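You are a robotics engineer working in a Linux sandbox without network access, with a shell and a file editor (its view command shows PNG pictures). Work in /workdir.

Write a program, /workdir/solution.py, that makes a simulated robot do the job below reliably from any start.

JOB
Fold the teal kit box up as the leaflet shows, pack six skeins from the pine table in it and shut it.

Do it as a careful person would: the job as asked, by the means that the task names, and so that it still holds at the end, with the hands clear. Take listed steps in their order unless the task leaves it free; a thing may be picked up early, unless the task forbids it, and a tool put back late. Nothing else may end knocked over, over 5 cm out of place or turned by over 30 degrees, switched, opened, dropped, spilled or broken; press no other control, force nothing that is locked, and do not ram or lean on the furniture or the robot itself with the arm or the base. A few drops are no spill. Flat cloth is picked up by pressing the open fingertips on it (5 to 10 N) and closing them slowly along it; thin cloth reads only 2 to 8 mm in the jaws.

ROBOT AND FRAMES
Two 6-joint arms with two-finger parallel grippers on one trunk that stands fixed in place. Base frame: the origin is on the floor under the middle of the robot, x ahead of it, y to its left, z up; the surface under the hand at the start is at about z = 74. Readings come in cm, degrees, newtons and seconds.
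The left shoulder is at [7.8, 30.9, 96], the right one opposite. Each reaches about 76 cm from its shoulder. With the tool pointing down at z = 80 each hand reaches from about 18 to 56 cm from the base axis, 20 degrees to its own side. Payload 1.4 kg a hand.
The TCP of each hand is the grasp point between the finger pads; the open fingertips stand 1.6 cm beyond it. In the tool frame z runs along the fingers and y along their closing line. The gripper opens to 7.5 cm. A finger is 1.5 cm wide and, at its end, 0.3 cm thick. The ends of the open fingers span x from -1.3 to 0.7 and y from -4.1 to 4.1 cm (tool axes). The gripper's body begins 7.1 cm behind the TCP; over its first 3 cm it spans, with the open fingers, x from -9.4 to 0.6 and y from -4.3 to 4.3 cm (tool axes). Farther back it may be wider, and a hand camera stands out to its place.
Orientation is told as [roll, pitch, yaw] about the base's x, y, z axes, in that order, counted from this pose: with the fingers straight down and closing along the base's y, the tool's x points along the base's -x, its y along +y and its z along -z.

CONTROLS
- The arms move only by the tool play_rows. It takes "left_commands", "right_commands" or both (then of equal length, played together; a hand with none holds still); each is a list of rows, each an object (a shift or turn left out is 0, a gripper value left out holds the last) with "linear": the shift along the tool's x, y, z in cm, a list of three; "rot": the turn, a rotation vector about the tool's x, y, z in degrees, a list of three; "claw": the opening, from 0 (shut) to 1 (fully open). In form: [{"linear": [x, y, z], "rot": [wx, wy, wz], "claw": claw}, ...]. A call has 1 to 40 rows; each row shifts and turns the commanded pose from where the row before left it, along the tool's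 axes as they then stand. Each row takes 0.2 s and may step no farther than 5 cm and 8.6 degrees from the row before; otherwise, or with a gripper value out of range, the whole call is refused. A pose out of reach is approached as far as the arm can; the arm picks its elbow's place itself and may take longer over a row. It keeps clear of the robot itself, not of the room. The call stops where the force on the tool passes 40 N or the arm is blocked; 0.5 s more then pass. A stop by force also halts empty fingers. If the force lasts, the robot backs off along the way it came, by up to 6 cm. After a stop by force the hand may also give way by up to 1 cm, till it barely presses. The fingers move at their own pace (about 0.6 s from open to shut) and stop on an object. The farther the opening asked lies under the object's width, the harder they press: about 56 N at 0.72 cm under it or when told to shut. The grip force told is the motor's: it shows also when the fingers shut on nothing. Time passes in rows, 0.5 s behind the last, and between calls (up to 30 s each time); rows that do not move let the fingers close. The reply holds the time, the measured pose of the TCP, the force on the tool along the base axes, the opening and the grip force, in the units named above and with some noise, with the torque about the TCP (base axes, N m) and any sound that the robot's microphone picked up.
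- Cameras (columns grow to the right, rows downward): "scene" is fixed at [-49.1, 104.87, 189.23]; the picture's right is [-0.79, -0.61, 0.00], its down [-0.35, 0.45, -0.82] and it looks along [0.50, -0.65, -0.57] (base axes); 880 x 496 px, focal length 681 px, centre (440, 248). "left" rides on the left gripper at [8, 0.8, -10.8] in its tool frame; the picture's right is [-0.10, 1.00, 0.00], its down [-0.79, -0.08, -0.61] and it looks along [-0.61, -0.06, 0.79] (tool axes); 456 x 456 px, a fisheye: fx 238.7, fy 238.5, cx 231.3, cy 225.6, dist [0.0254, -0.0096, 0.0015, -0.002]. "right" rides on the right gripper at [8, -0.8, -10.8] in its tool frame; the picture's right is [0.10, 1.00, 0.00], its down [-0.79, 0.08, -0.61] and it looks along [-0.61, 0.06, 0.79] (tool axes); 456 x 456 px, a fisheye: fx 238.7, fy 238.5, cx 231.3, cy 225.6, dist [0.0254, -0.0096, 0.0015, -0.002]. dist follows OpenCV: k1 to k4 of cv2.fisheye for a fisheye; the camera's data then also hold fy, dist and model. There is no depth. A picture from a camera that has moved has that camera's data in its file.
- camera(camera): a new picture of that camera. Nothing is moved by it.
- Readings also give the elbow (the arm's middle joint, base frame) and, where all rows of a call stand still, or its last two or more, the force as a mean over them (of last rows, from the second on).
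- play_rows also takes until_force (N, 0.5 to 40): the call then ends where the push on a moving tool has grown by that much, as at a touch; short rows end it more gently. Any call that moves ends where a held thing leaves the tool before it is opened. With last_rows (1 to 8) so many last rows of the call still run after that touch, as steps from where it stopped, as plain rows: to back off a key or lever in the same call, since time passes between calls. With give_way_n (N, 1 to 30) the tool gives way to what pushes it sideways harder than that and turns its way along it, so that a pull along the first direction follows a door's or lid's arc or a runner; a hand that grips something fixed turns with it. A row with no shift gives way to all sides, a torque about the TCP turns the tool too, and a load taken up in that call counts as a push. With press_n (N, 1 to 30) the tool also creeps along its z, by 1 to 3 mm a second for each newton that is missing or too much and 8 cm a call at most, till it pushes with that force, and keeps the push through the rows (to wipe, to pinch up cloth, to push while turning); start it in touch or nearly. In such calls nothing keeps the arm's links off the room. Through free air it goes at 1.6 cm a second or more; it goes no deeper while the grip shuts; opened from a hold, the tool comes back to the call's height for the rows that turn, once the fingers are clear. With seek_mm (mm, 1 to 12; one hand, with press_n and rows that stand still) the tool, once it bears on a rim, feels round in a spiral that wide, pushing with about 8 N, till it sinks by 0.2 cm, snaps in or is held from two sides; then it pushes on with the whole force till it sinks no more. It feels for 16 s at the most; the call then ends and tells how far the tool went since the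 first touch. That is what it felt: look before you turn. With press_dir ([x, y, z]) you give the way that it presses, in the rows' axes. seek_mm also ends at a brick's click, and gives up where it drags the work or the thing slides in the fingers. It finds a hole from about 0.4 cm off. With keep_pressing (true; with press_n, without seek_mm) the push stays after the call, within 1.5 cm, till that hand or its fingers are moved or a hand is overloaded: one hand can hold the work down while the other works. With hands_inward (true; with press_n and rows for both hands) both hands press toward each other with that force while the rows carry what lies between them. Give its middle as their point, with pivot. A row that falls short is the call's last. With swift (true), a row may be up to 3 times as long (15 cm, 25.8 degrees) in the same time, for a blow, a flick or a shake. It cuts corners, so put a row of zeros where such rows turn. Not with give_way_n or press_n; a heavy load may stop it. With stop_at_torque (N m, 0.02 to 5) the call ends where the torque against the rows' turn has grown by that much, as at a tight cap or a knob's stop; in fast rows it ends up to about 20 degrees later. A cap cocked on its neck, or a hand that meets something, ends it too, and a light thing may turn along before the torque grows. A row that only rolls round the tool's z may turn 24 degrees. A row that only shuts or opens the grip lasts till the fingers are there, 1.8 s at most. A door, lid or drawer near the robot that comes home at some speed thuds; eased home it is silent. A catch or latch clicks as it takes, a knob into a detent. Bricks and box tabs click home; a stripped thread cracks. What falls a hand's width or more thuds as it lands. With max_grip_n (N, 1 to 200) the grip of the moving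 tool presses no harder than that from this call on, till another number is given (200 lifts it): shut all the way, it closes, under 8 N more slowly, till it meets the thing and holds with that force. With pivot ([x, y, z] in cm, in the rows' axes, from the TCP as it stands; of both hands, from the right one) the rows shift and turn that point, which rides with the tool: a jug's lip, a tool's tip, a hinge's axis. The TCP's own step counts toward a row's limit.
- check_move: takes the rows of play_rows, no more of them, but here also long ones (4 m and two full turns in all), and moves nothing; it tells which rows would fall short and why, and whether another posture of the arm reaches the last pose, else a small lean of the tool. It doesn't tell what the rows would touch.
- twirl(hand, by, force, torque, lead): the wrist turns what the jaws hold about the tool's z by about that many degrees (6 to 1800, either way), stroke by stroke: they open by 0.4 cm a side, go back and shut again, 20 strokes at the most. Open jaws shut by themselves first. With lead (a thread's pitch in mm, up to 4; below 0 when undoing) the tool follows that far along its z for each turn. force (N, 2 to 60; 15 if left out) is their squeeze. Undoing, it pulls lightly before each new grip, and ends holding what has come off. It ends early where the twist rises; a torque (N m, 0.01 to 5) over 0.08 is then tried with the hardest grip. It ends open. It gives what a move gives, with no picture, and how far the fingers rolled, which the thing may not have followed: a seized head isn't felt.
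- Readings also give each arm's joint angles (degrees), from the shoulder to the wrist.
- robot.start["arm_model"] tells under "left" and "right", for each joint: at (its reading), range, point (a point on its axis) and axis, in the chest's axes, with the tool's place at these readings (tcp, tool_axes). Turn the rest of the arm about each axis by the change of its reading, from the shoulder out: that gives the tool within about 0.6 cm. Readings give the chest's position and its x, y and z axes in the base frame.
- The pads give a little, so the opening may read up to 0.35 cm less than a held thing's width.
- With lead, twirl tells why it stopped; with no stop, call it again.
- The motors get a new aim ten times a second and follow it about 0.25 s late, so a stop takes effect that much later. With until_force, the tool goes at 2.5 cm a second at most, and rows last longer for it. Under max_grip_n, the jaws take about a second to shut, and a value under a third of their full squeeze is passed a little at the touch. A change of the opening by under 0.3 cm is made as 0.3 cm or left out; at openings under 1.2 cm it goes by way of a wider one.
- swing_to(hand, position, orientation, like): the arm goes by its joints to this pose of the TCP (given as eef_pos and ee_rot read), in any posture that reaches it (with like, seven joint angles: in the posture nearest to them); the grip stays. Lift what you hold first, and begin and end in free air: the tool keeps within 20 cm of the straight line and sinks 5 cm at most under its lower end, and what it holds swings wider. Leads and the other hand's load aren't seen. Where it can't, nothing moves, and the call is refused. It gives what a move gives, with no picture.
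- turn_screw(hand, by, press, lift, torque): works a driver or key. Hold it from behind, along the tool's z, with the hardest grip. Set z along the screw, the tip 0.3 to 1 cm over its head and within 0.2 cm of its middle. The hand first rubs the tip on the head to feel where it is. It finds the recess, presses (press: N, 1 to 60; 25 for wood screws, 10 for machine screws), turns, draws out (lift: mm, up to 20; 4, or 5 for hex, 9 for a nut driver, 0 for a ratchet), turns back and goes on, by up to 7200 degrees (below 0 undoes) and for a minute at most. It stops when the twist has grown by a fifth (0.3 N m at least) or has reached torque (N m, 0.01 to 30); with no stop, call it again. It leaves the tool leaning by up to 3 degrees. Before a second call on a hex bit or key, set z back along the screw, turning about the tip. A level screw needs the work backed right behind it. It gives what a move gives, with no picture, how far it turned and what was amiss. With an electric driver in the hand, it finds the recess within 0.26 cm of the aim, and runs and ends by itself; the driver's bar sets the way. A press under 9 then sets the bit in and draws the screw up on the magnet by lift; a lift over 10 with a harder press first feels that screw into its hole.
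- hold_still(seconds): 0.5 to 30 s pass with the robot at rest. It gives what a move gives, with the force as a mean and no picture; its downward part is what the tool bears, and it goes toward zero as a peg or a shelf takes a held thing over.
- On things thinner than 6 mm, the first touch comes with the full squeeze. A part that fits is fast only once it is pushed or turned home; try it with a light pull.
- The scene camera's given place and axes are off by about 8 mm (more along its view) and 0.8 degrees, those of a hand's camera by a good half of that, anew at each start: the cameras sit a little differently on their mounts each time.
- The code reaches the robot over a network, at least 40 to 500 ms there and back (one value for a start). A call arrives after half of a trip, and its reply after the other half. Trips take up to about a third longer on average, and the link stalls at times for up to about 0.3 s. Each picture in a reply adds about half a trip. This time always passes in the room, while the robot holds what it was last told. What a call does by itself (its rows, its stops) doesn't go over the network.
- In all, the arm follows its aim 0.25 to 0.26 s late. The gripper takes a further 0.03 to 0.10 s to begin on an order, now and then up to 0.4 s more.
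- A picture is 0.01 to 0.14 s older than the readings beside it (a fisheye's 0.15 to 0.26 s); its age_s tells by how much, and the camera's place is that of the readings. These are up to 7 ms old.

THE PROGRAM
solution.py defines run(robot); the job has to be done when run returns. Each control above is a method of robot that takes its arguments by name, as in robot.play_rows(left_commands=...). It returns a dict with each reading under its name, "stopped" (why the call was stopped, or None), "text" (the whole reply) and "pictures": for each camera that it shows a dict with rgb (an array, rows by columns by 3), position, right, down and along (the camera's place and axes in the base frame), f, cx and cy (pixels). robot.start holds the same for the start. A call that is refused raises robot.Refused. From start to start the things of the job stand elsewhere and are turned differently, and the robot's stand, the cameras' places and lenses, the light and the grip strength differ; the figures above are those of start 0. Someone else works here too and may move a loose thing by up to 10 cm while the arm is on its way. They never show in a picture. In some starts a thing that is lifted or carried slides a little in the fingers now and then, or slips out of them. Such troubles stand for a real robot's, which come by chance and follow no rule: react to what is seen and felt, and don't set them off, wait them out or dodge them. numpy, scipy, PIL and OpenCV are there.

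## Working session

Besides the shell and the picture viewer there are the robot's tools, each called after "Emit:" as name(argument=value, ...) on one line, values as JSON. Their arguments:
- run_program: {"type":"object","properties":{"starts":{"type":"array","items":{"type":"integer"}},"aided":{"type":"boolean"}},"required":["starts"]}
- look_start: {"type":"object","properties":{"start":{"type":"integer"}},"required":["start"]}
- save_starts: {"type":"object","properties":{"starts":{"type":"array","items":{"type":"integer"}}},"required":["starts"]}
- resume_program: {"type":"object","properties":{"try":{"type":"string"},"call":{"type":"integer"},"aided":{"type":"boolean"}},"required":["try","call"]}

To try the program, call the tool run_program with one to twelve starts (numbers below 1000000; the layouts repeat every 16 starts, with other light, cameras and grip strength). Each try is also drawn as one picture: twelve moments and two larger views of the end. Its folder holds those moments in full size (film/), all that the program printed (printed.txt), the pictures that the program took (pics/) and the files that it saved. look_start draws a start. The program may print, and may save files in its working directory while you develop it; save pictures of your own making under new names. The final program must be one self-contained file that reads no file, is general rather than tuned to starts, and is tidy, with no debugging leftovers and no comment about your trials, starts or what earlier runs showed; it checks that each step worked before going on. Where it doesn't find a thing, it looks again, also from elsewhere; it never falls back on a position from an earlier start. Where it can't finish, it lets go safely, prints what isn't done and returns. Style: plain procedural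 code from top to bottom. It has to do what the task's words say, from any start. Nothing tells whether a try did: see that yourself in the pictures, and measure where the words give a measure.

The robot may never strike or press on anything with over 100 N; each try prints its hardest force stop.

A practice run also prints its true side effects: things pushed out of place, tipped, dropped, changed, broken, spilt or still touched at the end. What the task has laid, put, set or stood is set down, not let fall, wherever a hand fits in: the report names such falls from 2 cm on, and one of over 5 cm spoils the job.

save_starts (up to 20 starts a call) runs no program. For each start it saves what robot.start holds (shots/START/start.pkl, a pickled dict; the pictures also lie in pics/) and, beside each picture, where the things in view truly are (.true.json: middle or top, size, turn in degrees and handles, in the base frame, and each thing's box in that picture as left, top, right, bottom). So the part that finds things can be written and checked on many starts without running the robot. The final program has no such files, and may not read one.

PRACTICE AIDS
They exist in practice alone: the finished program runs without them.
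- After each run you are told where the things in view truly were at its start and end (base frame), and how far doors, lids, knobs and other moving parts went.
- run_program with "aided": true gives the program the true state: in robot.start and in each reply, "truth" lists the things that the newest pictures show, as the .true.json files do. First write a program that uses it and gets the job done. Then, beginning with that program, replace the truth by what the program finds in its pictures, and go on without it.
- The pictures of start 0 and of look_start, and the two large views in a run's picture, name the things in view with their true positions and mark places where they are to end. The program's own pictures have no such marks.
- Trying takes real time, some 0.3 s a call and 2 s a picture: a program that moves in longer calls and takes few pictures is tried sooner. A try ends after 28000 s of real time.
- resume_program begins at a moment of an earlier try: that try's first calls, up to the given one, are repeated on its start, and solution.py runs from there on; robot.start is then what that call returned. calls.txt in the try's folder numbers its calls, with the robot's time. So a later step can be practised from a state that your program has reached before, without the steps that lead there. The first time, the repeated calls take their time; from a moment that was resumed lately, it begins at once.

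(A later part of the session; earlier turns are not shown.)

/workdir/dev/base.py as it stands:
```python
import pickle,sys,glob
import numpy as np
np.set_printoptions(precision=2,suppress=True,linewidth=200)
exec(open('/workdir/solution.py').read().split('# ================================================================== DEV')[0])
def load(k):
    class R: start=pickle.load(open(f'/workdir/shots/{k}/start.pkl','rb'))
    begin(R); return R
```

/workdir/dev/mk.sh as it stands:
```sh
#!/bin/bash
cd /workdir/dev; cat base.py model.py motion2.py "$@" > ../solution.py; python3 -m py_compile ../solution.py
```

```bash
cd /workdir && ls src dev x && cat mk.sh && wc -l src/*.py
```

```text
dev:
L.sh
base.py
calfit.py
coll.py
dry.py
dry2.py
e0.py
e1.py
e10.py
e11.py
e12.py
e2.py
e3.py
e4.py
e5.py
e6.py
e7.py
e8.py
e9.py
edges.py
f1.py
f2.py
f3.py
f4.py
f5.py
f6.py
fitflat.py
geo.py
kfit.py
last.sh
log.txt
mk.sh
model.py
motion0.py
motion1.py
motion2.py
plan.py
prof.py
relook.py
shots.pkl
show.py
state_front.pkl
state_half.pkl
state_rolled.pkl
tips.py
v.sh
view.py

src:
a_geometry.py
b_card.py
c_vision.py
d_motion.py
dev.py
e_seeing.py
f_space.py
g_walls.py
h_front.py
i_back.py
j_pack.py
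k_shut.py
t_cal.py
t_cal2.py
t_cal3.py
t_cal4.py
t_cal5.py
t_flat.py
t_map.py
t_map2.py
z_run.py

x:
lift.py
maps.py
plat.py
touch.py
#!/bin/bash
# mk.sh [dev [UNTIL]] : build solution.py from src
cd /workdir; cat src/[a-z]_*.py > /tmp/all.py 2>/dev/null
cat $(ls src/[a-su-z]_*.py) > solution.py
if [ "$1" = dev ]; then cat src/dev.py >> solution.py; echo "UNTIL = '$2'" >> solution.py; fi
python3 -m py_compile solution.py && wc -l solution.py
  141 src/a_geometry.py
  107 src/b_card.py
  188 src/c_vision.py
  187 src/d_motion.py
  130 src/dev.py
  193 src/e_seeing.py
  211 src/f_space.py
  105 src/g_walls.py
  126 src/h_front.py
  186 src/i_back.py
   76 src/j_pack.py
   71 src/k_shut.py
   39 src/t_cal.py
   32 src/t_cal2.py
   45 src/t_cal3.py
   11 src/t_cal4.py
   43 src/t_cal5.py
   24 src/t_flat.py
   12 src/t_map.py
   28 src/t_map2.py
   49 src/z_run.py
 2004 total
```

```bash
cd /workdir && cat src/a_geometry.py src/b_card.py src/c_vision.py
```

```text
"""Fold the teal kit box as its leaflet shows, pack six skeins in it and shut it.

Lengths are in cm, angles in degrees and forces in N. A hand is named by its side s: 1 is the left one, -1 the right one.
Box axes: the origin is on the table under the middle of the floor panel, x runs toward the lid and y to the left.
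"""
from types import SimpleNamespace

import cv2
import numpy as np
from scipy.ndimage import binary_fill_holes, distance_transform_edt, label, map_coordinates
from scipy.optimize import least_squares, linear_sum_assignment
from scipy.spatial import KDTree
from scipy.spatial.transform import Rotation

TABLE = 74.0
HAND = {1: 'left', -1: 'right'}
X, Y, Z = np.eye(3)

S = SimpleNamespace()   # what the program knows of the robot and of the box; begin() fills it


class GiveUp(Exception):
    """The job can't go on; the text tells why."""


class Mishap(Exception):
    """A step has gone wrong in a way that another try may mend."""


# ------------------------------------------------------------------ frames

def sind(a):
    return np.sin(np.radians(a))


def cosd(a):
    return np.cos(np.radians(a))


def unit(v):
    return v / np.maximum(np.linalg.norm(v, axis=-1, keepdims=True), 1e-9)


def rot(vector):
    """The matrix of a rotation vector."""
    return cv2.Rodrigues(np.radians(np.array(vector, float)))[0]


def rotvec(R):
    return Rotation.from_matrix(R).as_rotvec(degrees=True)


def frame(R=np.eye(3), p=(0, 0, 0)):
    T = np.eye(4)
    T[:3, :3], T[:3, 3] = R, p
    return T


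def nudge(v):
    """The frame of a shift v[:3] and a turn v[3:]."""
    return frame(rot(v[3:6]), v[:3])


def hinge(vector, point):
    """The frame of a turn about a point."""
    R = rot(vector)
    return frame(R, point - R @ point)


def on_table(x, y, heading=0.):
    return frame(rot(Z * heading), [x, y, TABLE])


def heading_of(T):
    return np.degrees(np.arctan2(T[1, 0], T[0, 0]))


def inv(T):
    return frame(T[:3, :3].T, -T[:3, :3].T @ T[:3, 3])


def apply(T, points):
    return np.asarray(points, float) @ T[:3, :3].T + T[:3, 3]


def blend(A, B, share):
    turn = rotvec(A[:3, :3].T @ B[:3, :3])
    return frame(A[:3, :3] @ rot(turn * share), A[:3, 3] + (B[:3, 3] - A[:3, 3]) * share)


# ------------------------------------------------------------------ arms

DOWN = np.diag([-1., 1., -1.])
TIP = frame(p=[0, 0, 1.6])          # from the TCP to the point between the fingertips
JOINTS = [0, 1, 3, 4, 5, 6]         # the readings that are real joints
STRAIGHTEST = 30                    # the elbow is kept bent, for near full stretch the arm is unsteady


def arm_model(start, s):
    model = start['arm_model'][HAND[s]]
    chest = frame(np.array(start['chest axes']).T, start['chest position'])
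    tool = frame(Rotation.from_matrix(np.array(model['tool_axes']).T).as_matrix(), model['tcp'])
    limits = np.array(model['range'], float)[JOINTS]
    limits[2, 0] = STRAIGHTEST
    return SimpleNamespace(at=np.array(model['at'])[JOINTS], range=limits, tool=chest @ tool,
                           point=apply(chest, np.array(model['point'])[JOINTS]),
                           axis=unit(np.array(model['axis'])[JOINTS] @ chest[:3, :3].T))


def chain(s, q):
    """The pose of the TCP at these joint angles, and a point on each joint's axis, and the axes."""
    arm, T, points, axes = S.arm[s], np.eye(4), [], []
    for axis, point, angle in zip(arm.axis, arm.point, q - arm.at):
        points.append(apply(T, point))
        axes.append(T[:3, :3] @ axis)
        T = T @ hinge(axis * angle, point)
    return T @ arm.tool, np.array(points), np.array(axes)


def joints_for(s, goal):
    """The joint angles for a pose of the TCP, whatever the joints' ranges; the elbow is straight if it is too far."""
    def flat(v):
        return complex(v[2], v[0])

    T0, p, a = S.straight[s]
    wrist0 = np.array([p[4, 0], p[5, 1], p[5, 2]])
    wrist = apply(goal @ inv(T0), wrist0) - p[0]
    turn = np.degrees(np.arctan2(wrist[1], wrist[0]))
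    pitch, yaw, roll = Rotation.from_matrix(rot(-Z * turn) @ goal[:3, :3] @ T0[:3, :3].T).as_euler('YZX', degrees=True)
    upper, fore = flat(p[2] - p[1]), flat(p[3] - p[2])
    span = complex(wrist[2], np.hypot(*wrist[:2])) - flat(p[1] - p[0]) - flat(wrist0 - p[3]) * np.exp(1j * np.radians(pitch))
    cosine = (abs(span) ** 2 - abs(upper) ** 2 - abs(fore) ** 2) / (2 * abs(upper) * abs(fore))
    bend = np.arccos(np.clip(cosine, -1, 1)) - np.angle(fore / upper)
    lean, bend = np.degrees([np.angle(span / (upper + fore * np.exp(1j * bend))), bend])
    return np.array([turn * a[0, 2], lean, 90 + bend, pitch - lean - bend, 90 + yaw * a[4, 2], roll * a[5, 0]])


def read_pose(reply, s):
    turn = Rotation.from_euler('xyz', reply[HAND[s] + '_ee_rot'], degrees=True).as_matrix()
    return frame(turn @ DOWN, reply[HAND[s] + '_eef_pos'])


# ------------------------------------------------------------------ the card

CARD = 0.25


def panel_table():
    """For each panel: its parent, a point on its crease, the way from the crease into it, and its outline when flat."""
    def whole(*half):
        return list(half) + [(x, -y) for x, y in half[::-1]]

    table = {'floor': (None, None, None, whole((-6.9, 9.65), (6.9, 9.65))),
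             'front': ('floor', (-6.9, 0), (-1, 0), whole((-11.6, 9.65), (-6.9, 9.65))),
             'rim': ('front', (-11.6, 0), (-1, 0), whole((-12.3, 9.35), (-11.6, 9.35))),
             'inner': ('rim', (-12.3, 0), (-1, 0), whole((-16.75, 3.65), (-17, 3.8), (-17, 6.8), (-16.75, 6.95), (-16.75, 9.2), (-12.3, 9.35))),
             'back': ('floor', (6.9, 0), (1, 0), whole((6.9, 9.65), (11.6, 9.65))),
             'lid': ('back', (11.6, 0), (1, 0), whole((11.6, 9.3), (24.4, 9.3))),
             'flap': ('lid', (24.4, 0), (1, 0), whole((24.4, 8.7), (28.2, 7.6)))}
    for s in HAND:
        for name, parent, at, way, outline in (
                ('side', 'floor', (0, 9.65), (0, 1), [(-6.55, 14.35), (6.55, 14.35), (6.55, 9.65), (-6.55, 9.65)]),
                ('front ear', ('side', s), (-6.55, 0), (-1, 0), [(-12.4, 13.2), (-10.8, 14.2), (-6.55, 14.2), (-6.55, 9.95), (-12.4, 9.95)]),
                ('back ear', ('side', s), (6.55, 0), (1, 0), [(6.55, 14.2), (10.3, 14.2), (11.9, 13.2), (11.9, 9.95), (6.55, 9.95)]),
                ('wing', 'lid', (0, 9.3), (0, 1), [(12.3, 9.3), (12.3, 9.8), (13.6, 11.4), (16.4, 13.1), (22.3, 13.1), (23.8, 9.7), (23.8, 9.3)])):
            table[name, s] = (parent, (at[0], s * at[1]), (way[0], s * way[1]), [(x, s * y) for x, y in outline][::s])
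    return table


PANELS = panel_table()
INDEX = {name: k for k, name in enumerate(PANELS)}


def cell(points):
    """Row and column of points of the flat blank in BLANK."""
    return tuple(np.clip(np.rint((np.moveaxis(np.asarray(points)[..., :2], -1, 0) + 32) * 20), 0, 1279).astype(int))


def draw_blank():
    """A map of the flat blank that holds each panel's index, and -1 off the card."""
    blank = np.full((1280, 1280), -1, np.int16)
    for name, panel in PANELS.items():
        cv2.fillPoly(blank, [np.column_stack(cell(panel[3])[::-1]).astype(np.int32)], INDEX[name])
    return blank


BLANK = draw_blank()


def sample_edges():
    """Points along the panels' outlines: their panel, place, outward normal, and whether the card is cut there."""
    rows = []
    for name, panel in PANELS.items():
        outline = np.array(panel[3])
        for a, b in zip(outline, np.roll(outline, -1, 0)):
            length = np.linalg.norm(b - a)
            normal = np.array([a[1] - b[1], b[0] - a[0]]) / length
            count = int(length / .7) if length > 1 else 0
            rows += [[INDEX[name], *(a + (b - a) * (k + .7) / (count + .4)), 0, *normal, 0] for k in range(count)]
    rows = np.array(rows)
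    return SimpleNamespace(panel=rows[:, 0].astype(int), point=rows[:, 1:4], normal=rows[:, 4:7],
                           cut=BLANK[cell(rows[:, 1:4] + .12 * rows[:, 4:7])] < 0)


def sample_faces():
    """Points spread over the panels."""
    grid = np.array([(x, y, CARD / 2) for x in np.arange(-16, 28, 1.35) for y in np.linspace(-13.4, 13.4, 19)])
    grid = grid[BLANK[cell(grid)] >= 0]
    return SimpleNamespace(panel=BLANK[cell(grid)], point=grid)


EDGES, FACES = sample_edges(), sample_faces()


def panel_frames(angles):
    """For each panel the frame that takes points of the flat blank to where they are with the creases at these angles."""
    frames = [np.eye(4)]
    for name, (parent, at, way, _) in list(PANELS.items())[1:]:
        fold = hinge(np.array([way[1], -way[0], 0]) * angles.get(name, 0), np.array([*at, CARD / 2]))
        frames.append(frames[INDEX[parent]] @ fold)
    return np.array(frames)


def placed(frames, panels, points, shift=1):
    """Where points of the flat blank (or directions, with shift 0) are on the folded card."""
    return np.einsum('nij,nj->ni', frames[panels, :3, :3], points) + shift * frames[panels, :3, 3]


def carried_by(crease):
    """The indices of the panels that turn with a crease."""
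    names = [crease]
    for name, panel in PANELS.items():
        if panel[0] in names:
            names.append(name)
    return [INDEX[name] for name in names]


def card_distance(frames, eye, targets, own=None):
    """How far from the eye the rays toward the targets meet the card, apart from each target's own panel."""
    starts = np.einsum('pji,pj->pi', frames[:, :3, :3], eye - frames[:, :3, 3])
    ways = np.einsum('pji,nj->npi', frames[:, :3, :3], unit(targets - eye))
    far = (CARD / 2 - starts[:, 2]) / (ways[..., 2] + 1e-9)
    panels = np.arange(len(frames))
    hit = (far > 0) & (BLANK[cell(starts + ways * far[..., None])] == panels)
    if own is not None:
        hit &= own[:, None] != panels
    return np.where(hit, far, np.inf).min(1)


# ------------------------------------------------------------------ pictures

def make_view(picture):
    """A picture with what the searches need of it: how teal it is, and where it shows card, wood, skeins or other things."""
    rgb = cv2.GaussianBlur(picture['rgb'].astype(np.float32), (0, 0), .6)
    red, green, blue = np.moveaxis(rgb, -1, 0)
    level = rgb.mean(-1) + 12
    teal = (green + blue) / 2 - red
    card = (green - red > .27 * level) & (blue - green < .45 * teal + 4) & (blue > red - 2)
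    wood = (red - blue > .4 * level) & (green - blue > .35 * (red - blue)) & (red > .95 * green)
    wool = red - green > .75 * level
    core = binary_fill_holes(wool) & ~wool & wood
    wood &= ~core & (level > .42 * np.median(level[wood]))
    other = cv2.morphologyEx((~card & ~wood).astype(np.uint8), cv2.MORPH_OPEN, cv2.getStructuringElement(cv2.MORPH_ELLIPSE, (11, 11)))
    axes = np.array([picture['right'], picture['down'], picture['along']]).T
    return SimpleNamespace(teal=teal, level=level, card=card, wood=wood, other=cv2.dilate(other, np.ones((3, 3))) > 0,
                           red=wool | core, core=core, pink=(red - green > .6 * level) & (blue - green > .08 * level),
                           pose=frame(Rotation.from_matrix(axes).as_matrix(), picture['position']), dist=picture['dist'],
                           focal=np.array([picture['f'], picture['fy']]), centre=np.array([picture['cx'], picture['cy']]))


def distortion(view, angle):
    return 1 + sum(k * angle ** (2 * n + 2) for n, k in enumerate(view.dist))


def pixels(view, camera, points):
    """Where a camera with this frame shows the points."""
    p = apply(inv(camera), points)
    off = np.hypot(p[..., 0], p[..., 1]) + 1e-9
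    angle = np.minimum(np.arctan2(off, p[..., 2]), 1.5)
    return p[..., :2] * (angle * distortion(view, angle) / off)[..., None] * view.focal + view.centre


def rays(view, camera, uv):
    xy = (uv - view.centre) / view.focal
    angle = bent = np.linalg.norm(xy, axis=-1) + 1e-9
    for _ in range(5):
        angle = bent / distortion(view, angle)
    return np.concatenate([xy * (np.sin(angle) / bent)[..., None], np.cos(angle)[..., None]], -1) @ camera[:3, :3].T


def lookup(image, uv, order=0, outside=0):
    return map_coordinates(image, [uv[..., 1], uv[..., 0]], order=order, cval=outside)


def expected_edges(view, camera, angles, panels=None):
    """The points where a camera (in box axes) should see a teal face end, with their pixels and the way out in the picture."""
    pick = slice(None) if panels is None else np.isin(EDGES.panel, panels)
    panel, point, cut = EDGES.panel[pick], EDGES.point[pick].copy(), EDGES.cut[pick]
    frames, eye = panel_frames(angles), camera[:3, 3]
    out, up = placed(frames, panel, EDGES.normal[pick], 0), frames[panel, :3, 2]
    top = np.sum((eye - placed(frames, panel, point)) * up, 1) > CARD / 2
    point[:, 2] = CARD * top
    place = placed(frames, panel, point)
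    far = np.linalg.norm(place - eye, axis=1)
    across = unit(np.cross(np.cross(out, up), place - eye))
    across *= np.sign(np.sum(across * out, 1))[:, None]
    cut_width = np.maximum(np.sum(across * up, 1) * np.where(top, -CARD, CARD), 0)
    pixel = far / view.focal[0]
    hidden = card_distance(frames, eye, place - .1 * out, panel) < far - .3
    backed = np.isfinite(card_distance(frames, eye, place + across * (cut_width + 2.5 * pixel)[:, None], panel))
    uv = pixels(view, camera, place)
    along = unit(pixels(view, camera, place + .05 * np.cross(out, up)) - uv)
    way = np.column_stack([along[:, 1], -along[:, 0]])
    way *= np.sign(np.sum((pixels(view, camera, place + .05 * across) - uv) * way, 1))[:, None]
    use = ~hidden & (~backed | cut & (cut_width > .7 * pixel)) & np.all((uv > 4) & (uv < len(view.teal) - 5), 1)
    return SimpleNamespace(panel=panel[use], point=point[use], uv=uv[use], way=way[use], backed=backed[use])


def find_edges(view, edges, span):
    """How far out from each expected point the teal ends, within span pixels, and how clearly (0 for not at all, up to 1)."""
    steps = np.arange(-span - 3, span + 3.1, .5)
    uv = edges.uv[:, None] + edges.way[:, None] * steps[:, None]
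    teal = lookup(view.teal, uv, 1)
    fall = teal[:, 4:-8] - teal[:, 8:-4]
    clear = fall / np.maximum(teal[:, 1:-11], 12) * lookup(view.card, uv[:, 1:-11])
    clear *= ~lookup(view.other, uv[:, 12:], outside=1) & (edges.backed[:, None] | ~lookup(view.card, uv[:, 12:]))
    peak = np.pad((fall[:, 1:-1] >= fall[:, :-2]) & (fall[:, 1:-1] > fall[:, 2:]), ((0, 0), (1, 1)))
    clear = np.clip(clear * peak / np.where(edges.backed, .5, .9)[:, None], 0, 1)
    best = np.argmax(clear / (1 + (steps[6:-6] / span) ** 2), 1)
    rows = np.arange(len(best))
    before, at, after = (fall[rows, np.clip(best + k, 0, fall.shape[1] - 1)] for k in (-1, 0, 1))
    return steps[best + 6] + .25 * (before - after) / np.minimum(before - 2 * at + after, -1e-6), clear[rows, best]


def face_pixels(view, camera, angles):
    return pixels(view, camera, placed(panel_frames(angles), FACES.panel, FACES.point))


def fit_card(view, camera, angles, doubt, spans, free=(), panels=None):
    """Fit the card to a picture.

    camera is the first guess of the camera in box axes, angles that of the creases, of which the free ones may change.
    doubt tells how far off the guess may be: the box by a shift and a turn, then the camera by a shift and a turn.
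    """
    prior = np.r_[doubt[0], doubt[0], doubt[1], [doubt[2]] * 3, [doubt[3]] * 3, [10.] * len(free)]

    def unpack(v):
        box = frame(rot(Z * v[2]), [v[0], v[1], 0])
        return box, inv(box) @ camera @ nudge(v[3:9]), {**angles, **{n: angles.get(n, 0) + d for n, d in zip(free, v[9:])}}

    def offsets(v):
        _, eye, creases = unpack(v)
        uv = pixels(view, eye, placed(panel_frames(creases), edges.panel, edges.point))
        return np.sum((uv - edges.uv) * edges.way, 1)

    v = np.zeros(len(prior))
    for span in spans:
        edges = expected_edges(view, *unpack(v)[1:], panels)
        found, clear = find_edges(view, edges, span)
        slopes = np.column_stack([offsets(v + step) * 100 for step in np.eye(len(v)) / 100])
        weight, change = (clear > .35) * clear * np.where(edges.backed, .4, 1) / max(1, span / 4) ** 2, np.zeros(len(v))
        for width in span * np.array([1, .6, .4, .3, .25]):
            share = weight / (1 + ((found - slopes @ change) / width) ** 2) ** 2
            firmness = slopes.T @ (slopes * share[:, None]) + np.diag(prior ** -2.)
            change = np.linalg.solve(firmness, slopes.T @ (share * found) - v / prior ** 2)
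        v = v + change
    box, eye, creases = unpack(v)
    matched = (clear > .35) & (np.abs(found - slopes @ change) < 1.2)
    seen = ~lookup(view.other, edges.uv + 3 * edges.way) & ~lookup(view.other, edges.uv - 3 * edges.way)
    spread = np.sqrt(np.diag(np.linalg.inv(firmness)))
    faces = face_pixels(view, eye, creases)[slice(None) if panels is None else np.isin(FACES.panel, panels)]
    return SimpleNamespace(box=box, camera=eye, angles=creases, matched=matched.sum(), share=(matched & seen).sum() / max(seen.sum(), 1),
                           astray=lookup(view.wood, faces).sum() / max(lookup(view.card, faces).sum(), 1),
                           spread=spread[:3], unsure=dict(zip(free, spread[9:])))


def search_box(view, camera, angles, shift, turn):
    """The move of the box along the table, within these bounds, that best puts card on teal and its surroundings on wood."""
    frames, eye = panel_frames(angles), camera[:3, 3]
    inside = placed(frames, FACES.panel, FACES.point)[::2]
    grid = np.array([(x, y, 0) for x in np.arange(-24, 36, 2.) for y in np.arange(-22, 23, 2.)])
    clear = np.isinf(card_distance(frames, eye, grid))
    near = np.linalg.norm(grid[:, None, :2] - inside[:, :2], axis=2).min(1) < 5
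    points, signs = np.r_[inside, grid[clear & near]], np.r_[np.ones(len(inside)), -np.ones(np.sum(clear & near))]
    evidence = view.card.astype(np.float32) - view.wood
    best = np.zeros(3)
    for reach, step, swing, stride in ((shift, 1.5, turn, 6), (1.5, .5, 6, 2)):
        shifts = best[:2] + np.mgrid[-reach:reach + .01:step, -reach:reach + .01:step].reshape(2, -1).T
        tries = []
        for angle in best[2] + np.arange(-swing, swing + 1, stride):
            moved = (points @ rot(Z * angle).T)[None] + np.pad(shifts, ((0, 0), (0, 1)))[:, None]
            scores = lookup(evidence, pixels(view, camera, moved)) @ signs
            tries.append((scores.max(), *shifts[scores.argmax()], angle))
        best = np.array(max(tries)[1:])
    return frame(rot(Z * best[2]), [best[0], best[1], 0])


def agreement(view, camera, angles):
    """How well the card, with the creases at these angles, agrees with a picture: by its edges, and by not covering wood."""
    edges = expected_edges(view, camera, angles)
    seen = ~lookup(view.other, edges.uv)
    return np.sum((find_edges(view, edges, 2)[1] - .3)[seen]) - lookup(view.wood, face_pixels(view, camera, angles)).sum()


MAP_STEP = .25
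MAP = np.moveaxis(np.mgrid[10:90:MAP_STEP, -60:50:MAP_STEP, TABLE:TABLE + 1], 0, -1)[:, :, 0]
SKEIN_RADIUS, SKEIN_HEIGHT = 2.4, 2.7


def on_map(image, points):
    """The values of a map of the table at these points."""
    return lookup(image, (np.asarray(points)[..., 1::-1] - MAP[0, 0, 1::-1]) / MAP_STEP, 1)


def skeins_in(view, camera, floor=0.):
    """The middles of the skeins that a picture shows whole, if they lie at this height over the table."""
    uv = pixels(view, camera, MAP + Z * (floor + SKEIN_HEIGHT / 2))
    wool = (lookup(view.red.astype(np.float32), uv, 1) > .5).astype(np.uint8)
    for outline in cv2.findContours(wool, cv2.RETR_EXTERNAL, cv2.CHAIN_APPROX_SIMPLE)[0]:
        single = cv2.minEnclosingCircle(outline)[1] * MAP_STEP < 1.8 * SKEIN_RADIUS
        cv2.fillPoly(wool, [cv2.convexHull(outline) if single else outline], 1)
    pink, depth, found = lookup(view.pink, uv), distance_transform_edt(wool) * MAP_STEP, []
    while depth.max() > .85 * SKEIN_RADIUS:
        radius = depth.max()
        off = np.linalg.norm(MAP - MAP[np.unravel_index(depth.argmax(), depth.shape)], axis=-1)
        core = np.maximum(depth - radius + .5, 0) * (off < SKEIN_RADIUS)
        if radius < 1.35 * SKEIN_RADIUS and pink[off < SKEIN_RADIUS].mean() > .35:
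            found.append(np.tensordot(core, MAP, 2) / core.sum())
        depth[off < 1.5 * SKEIN_RADIUS] = 0
    return found


def cores_in(view):
    """The pixels of the yellow cores in the skeins' tops."""
    _, _, stats, middles = cv2.connectedComponentsWithStats(np.uint8(view.core))
    return middles[1:][stats[1:, cv2.CC_STAT_AREA] > 40]
```

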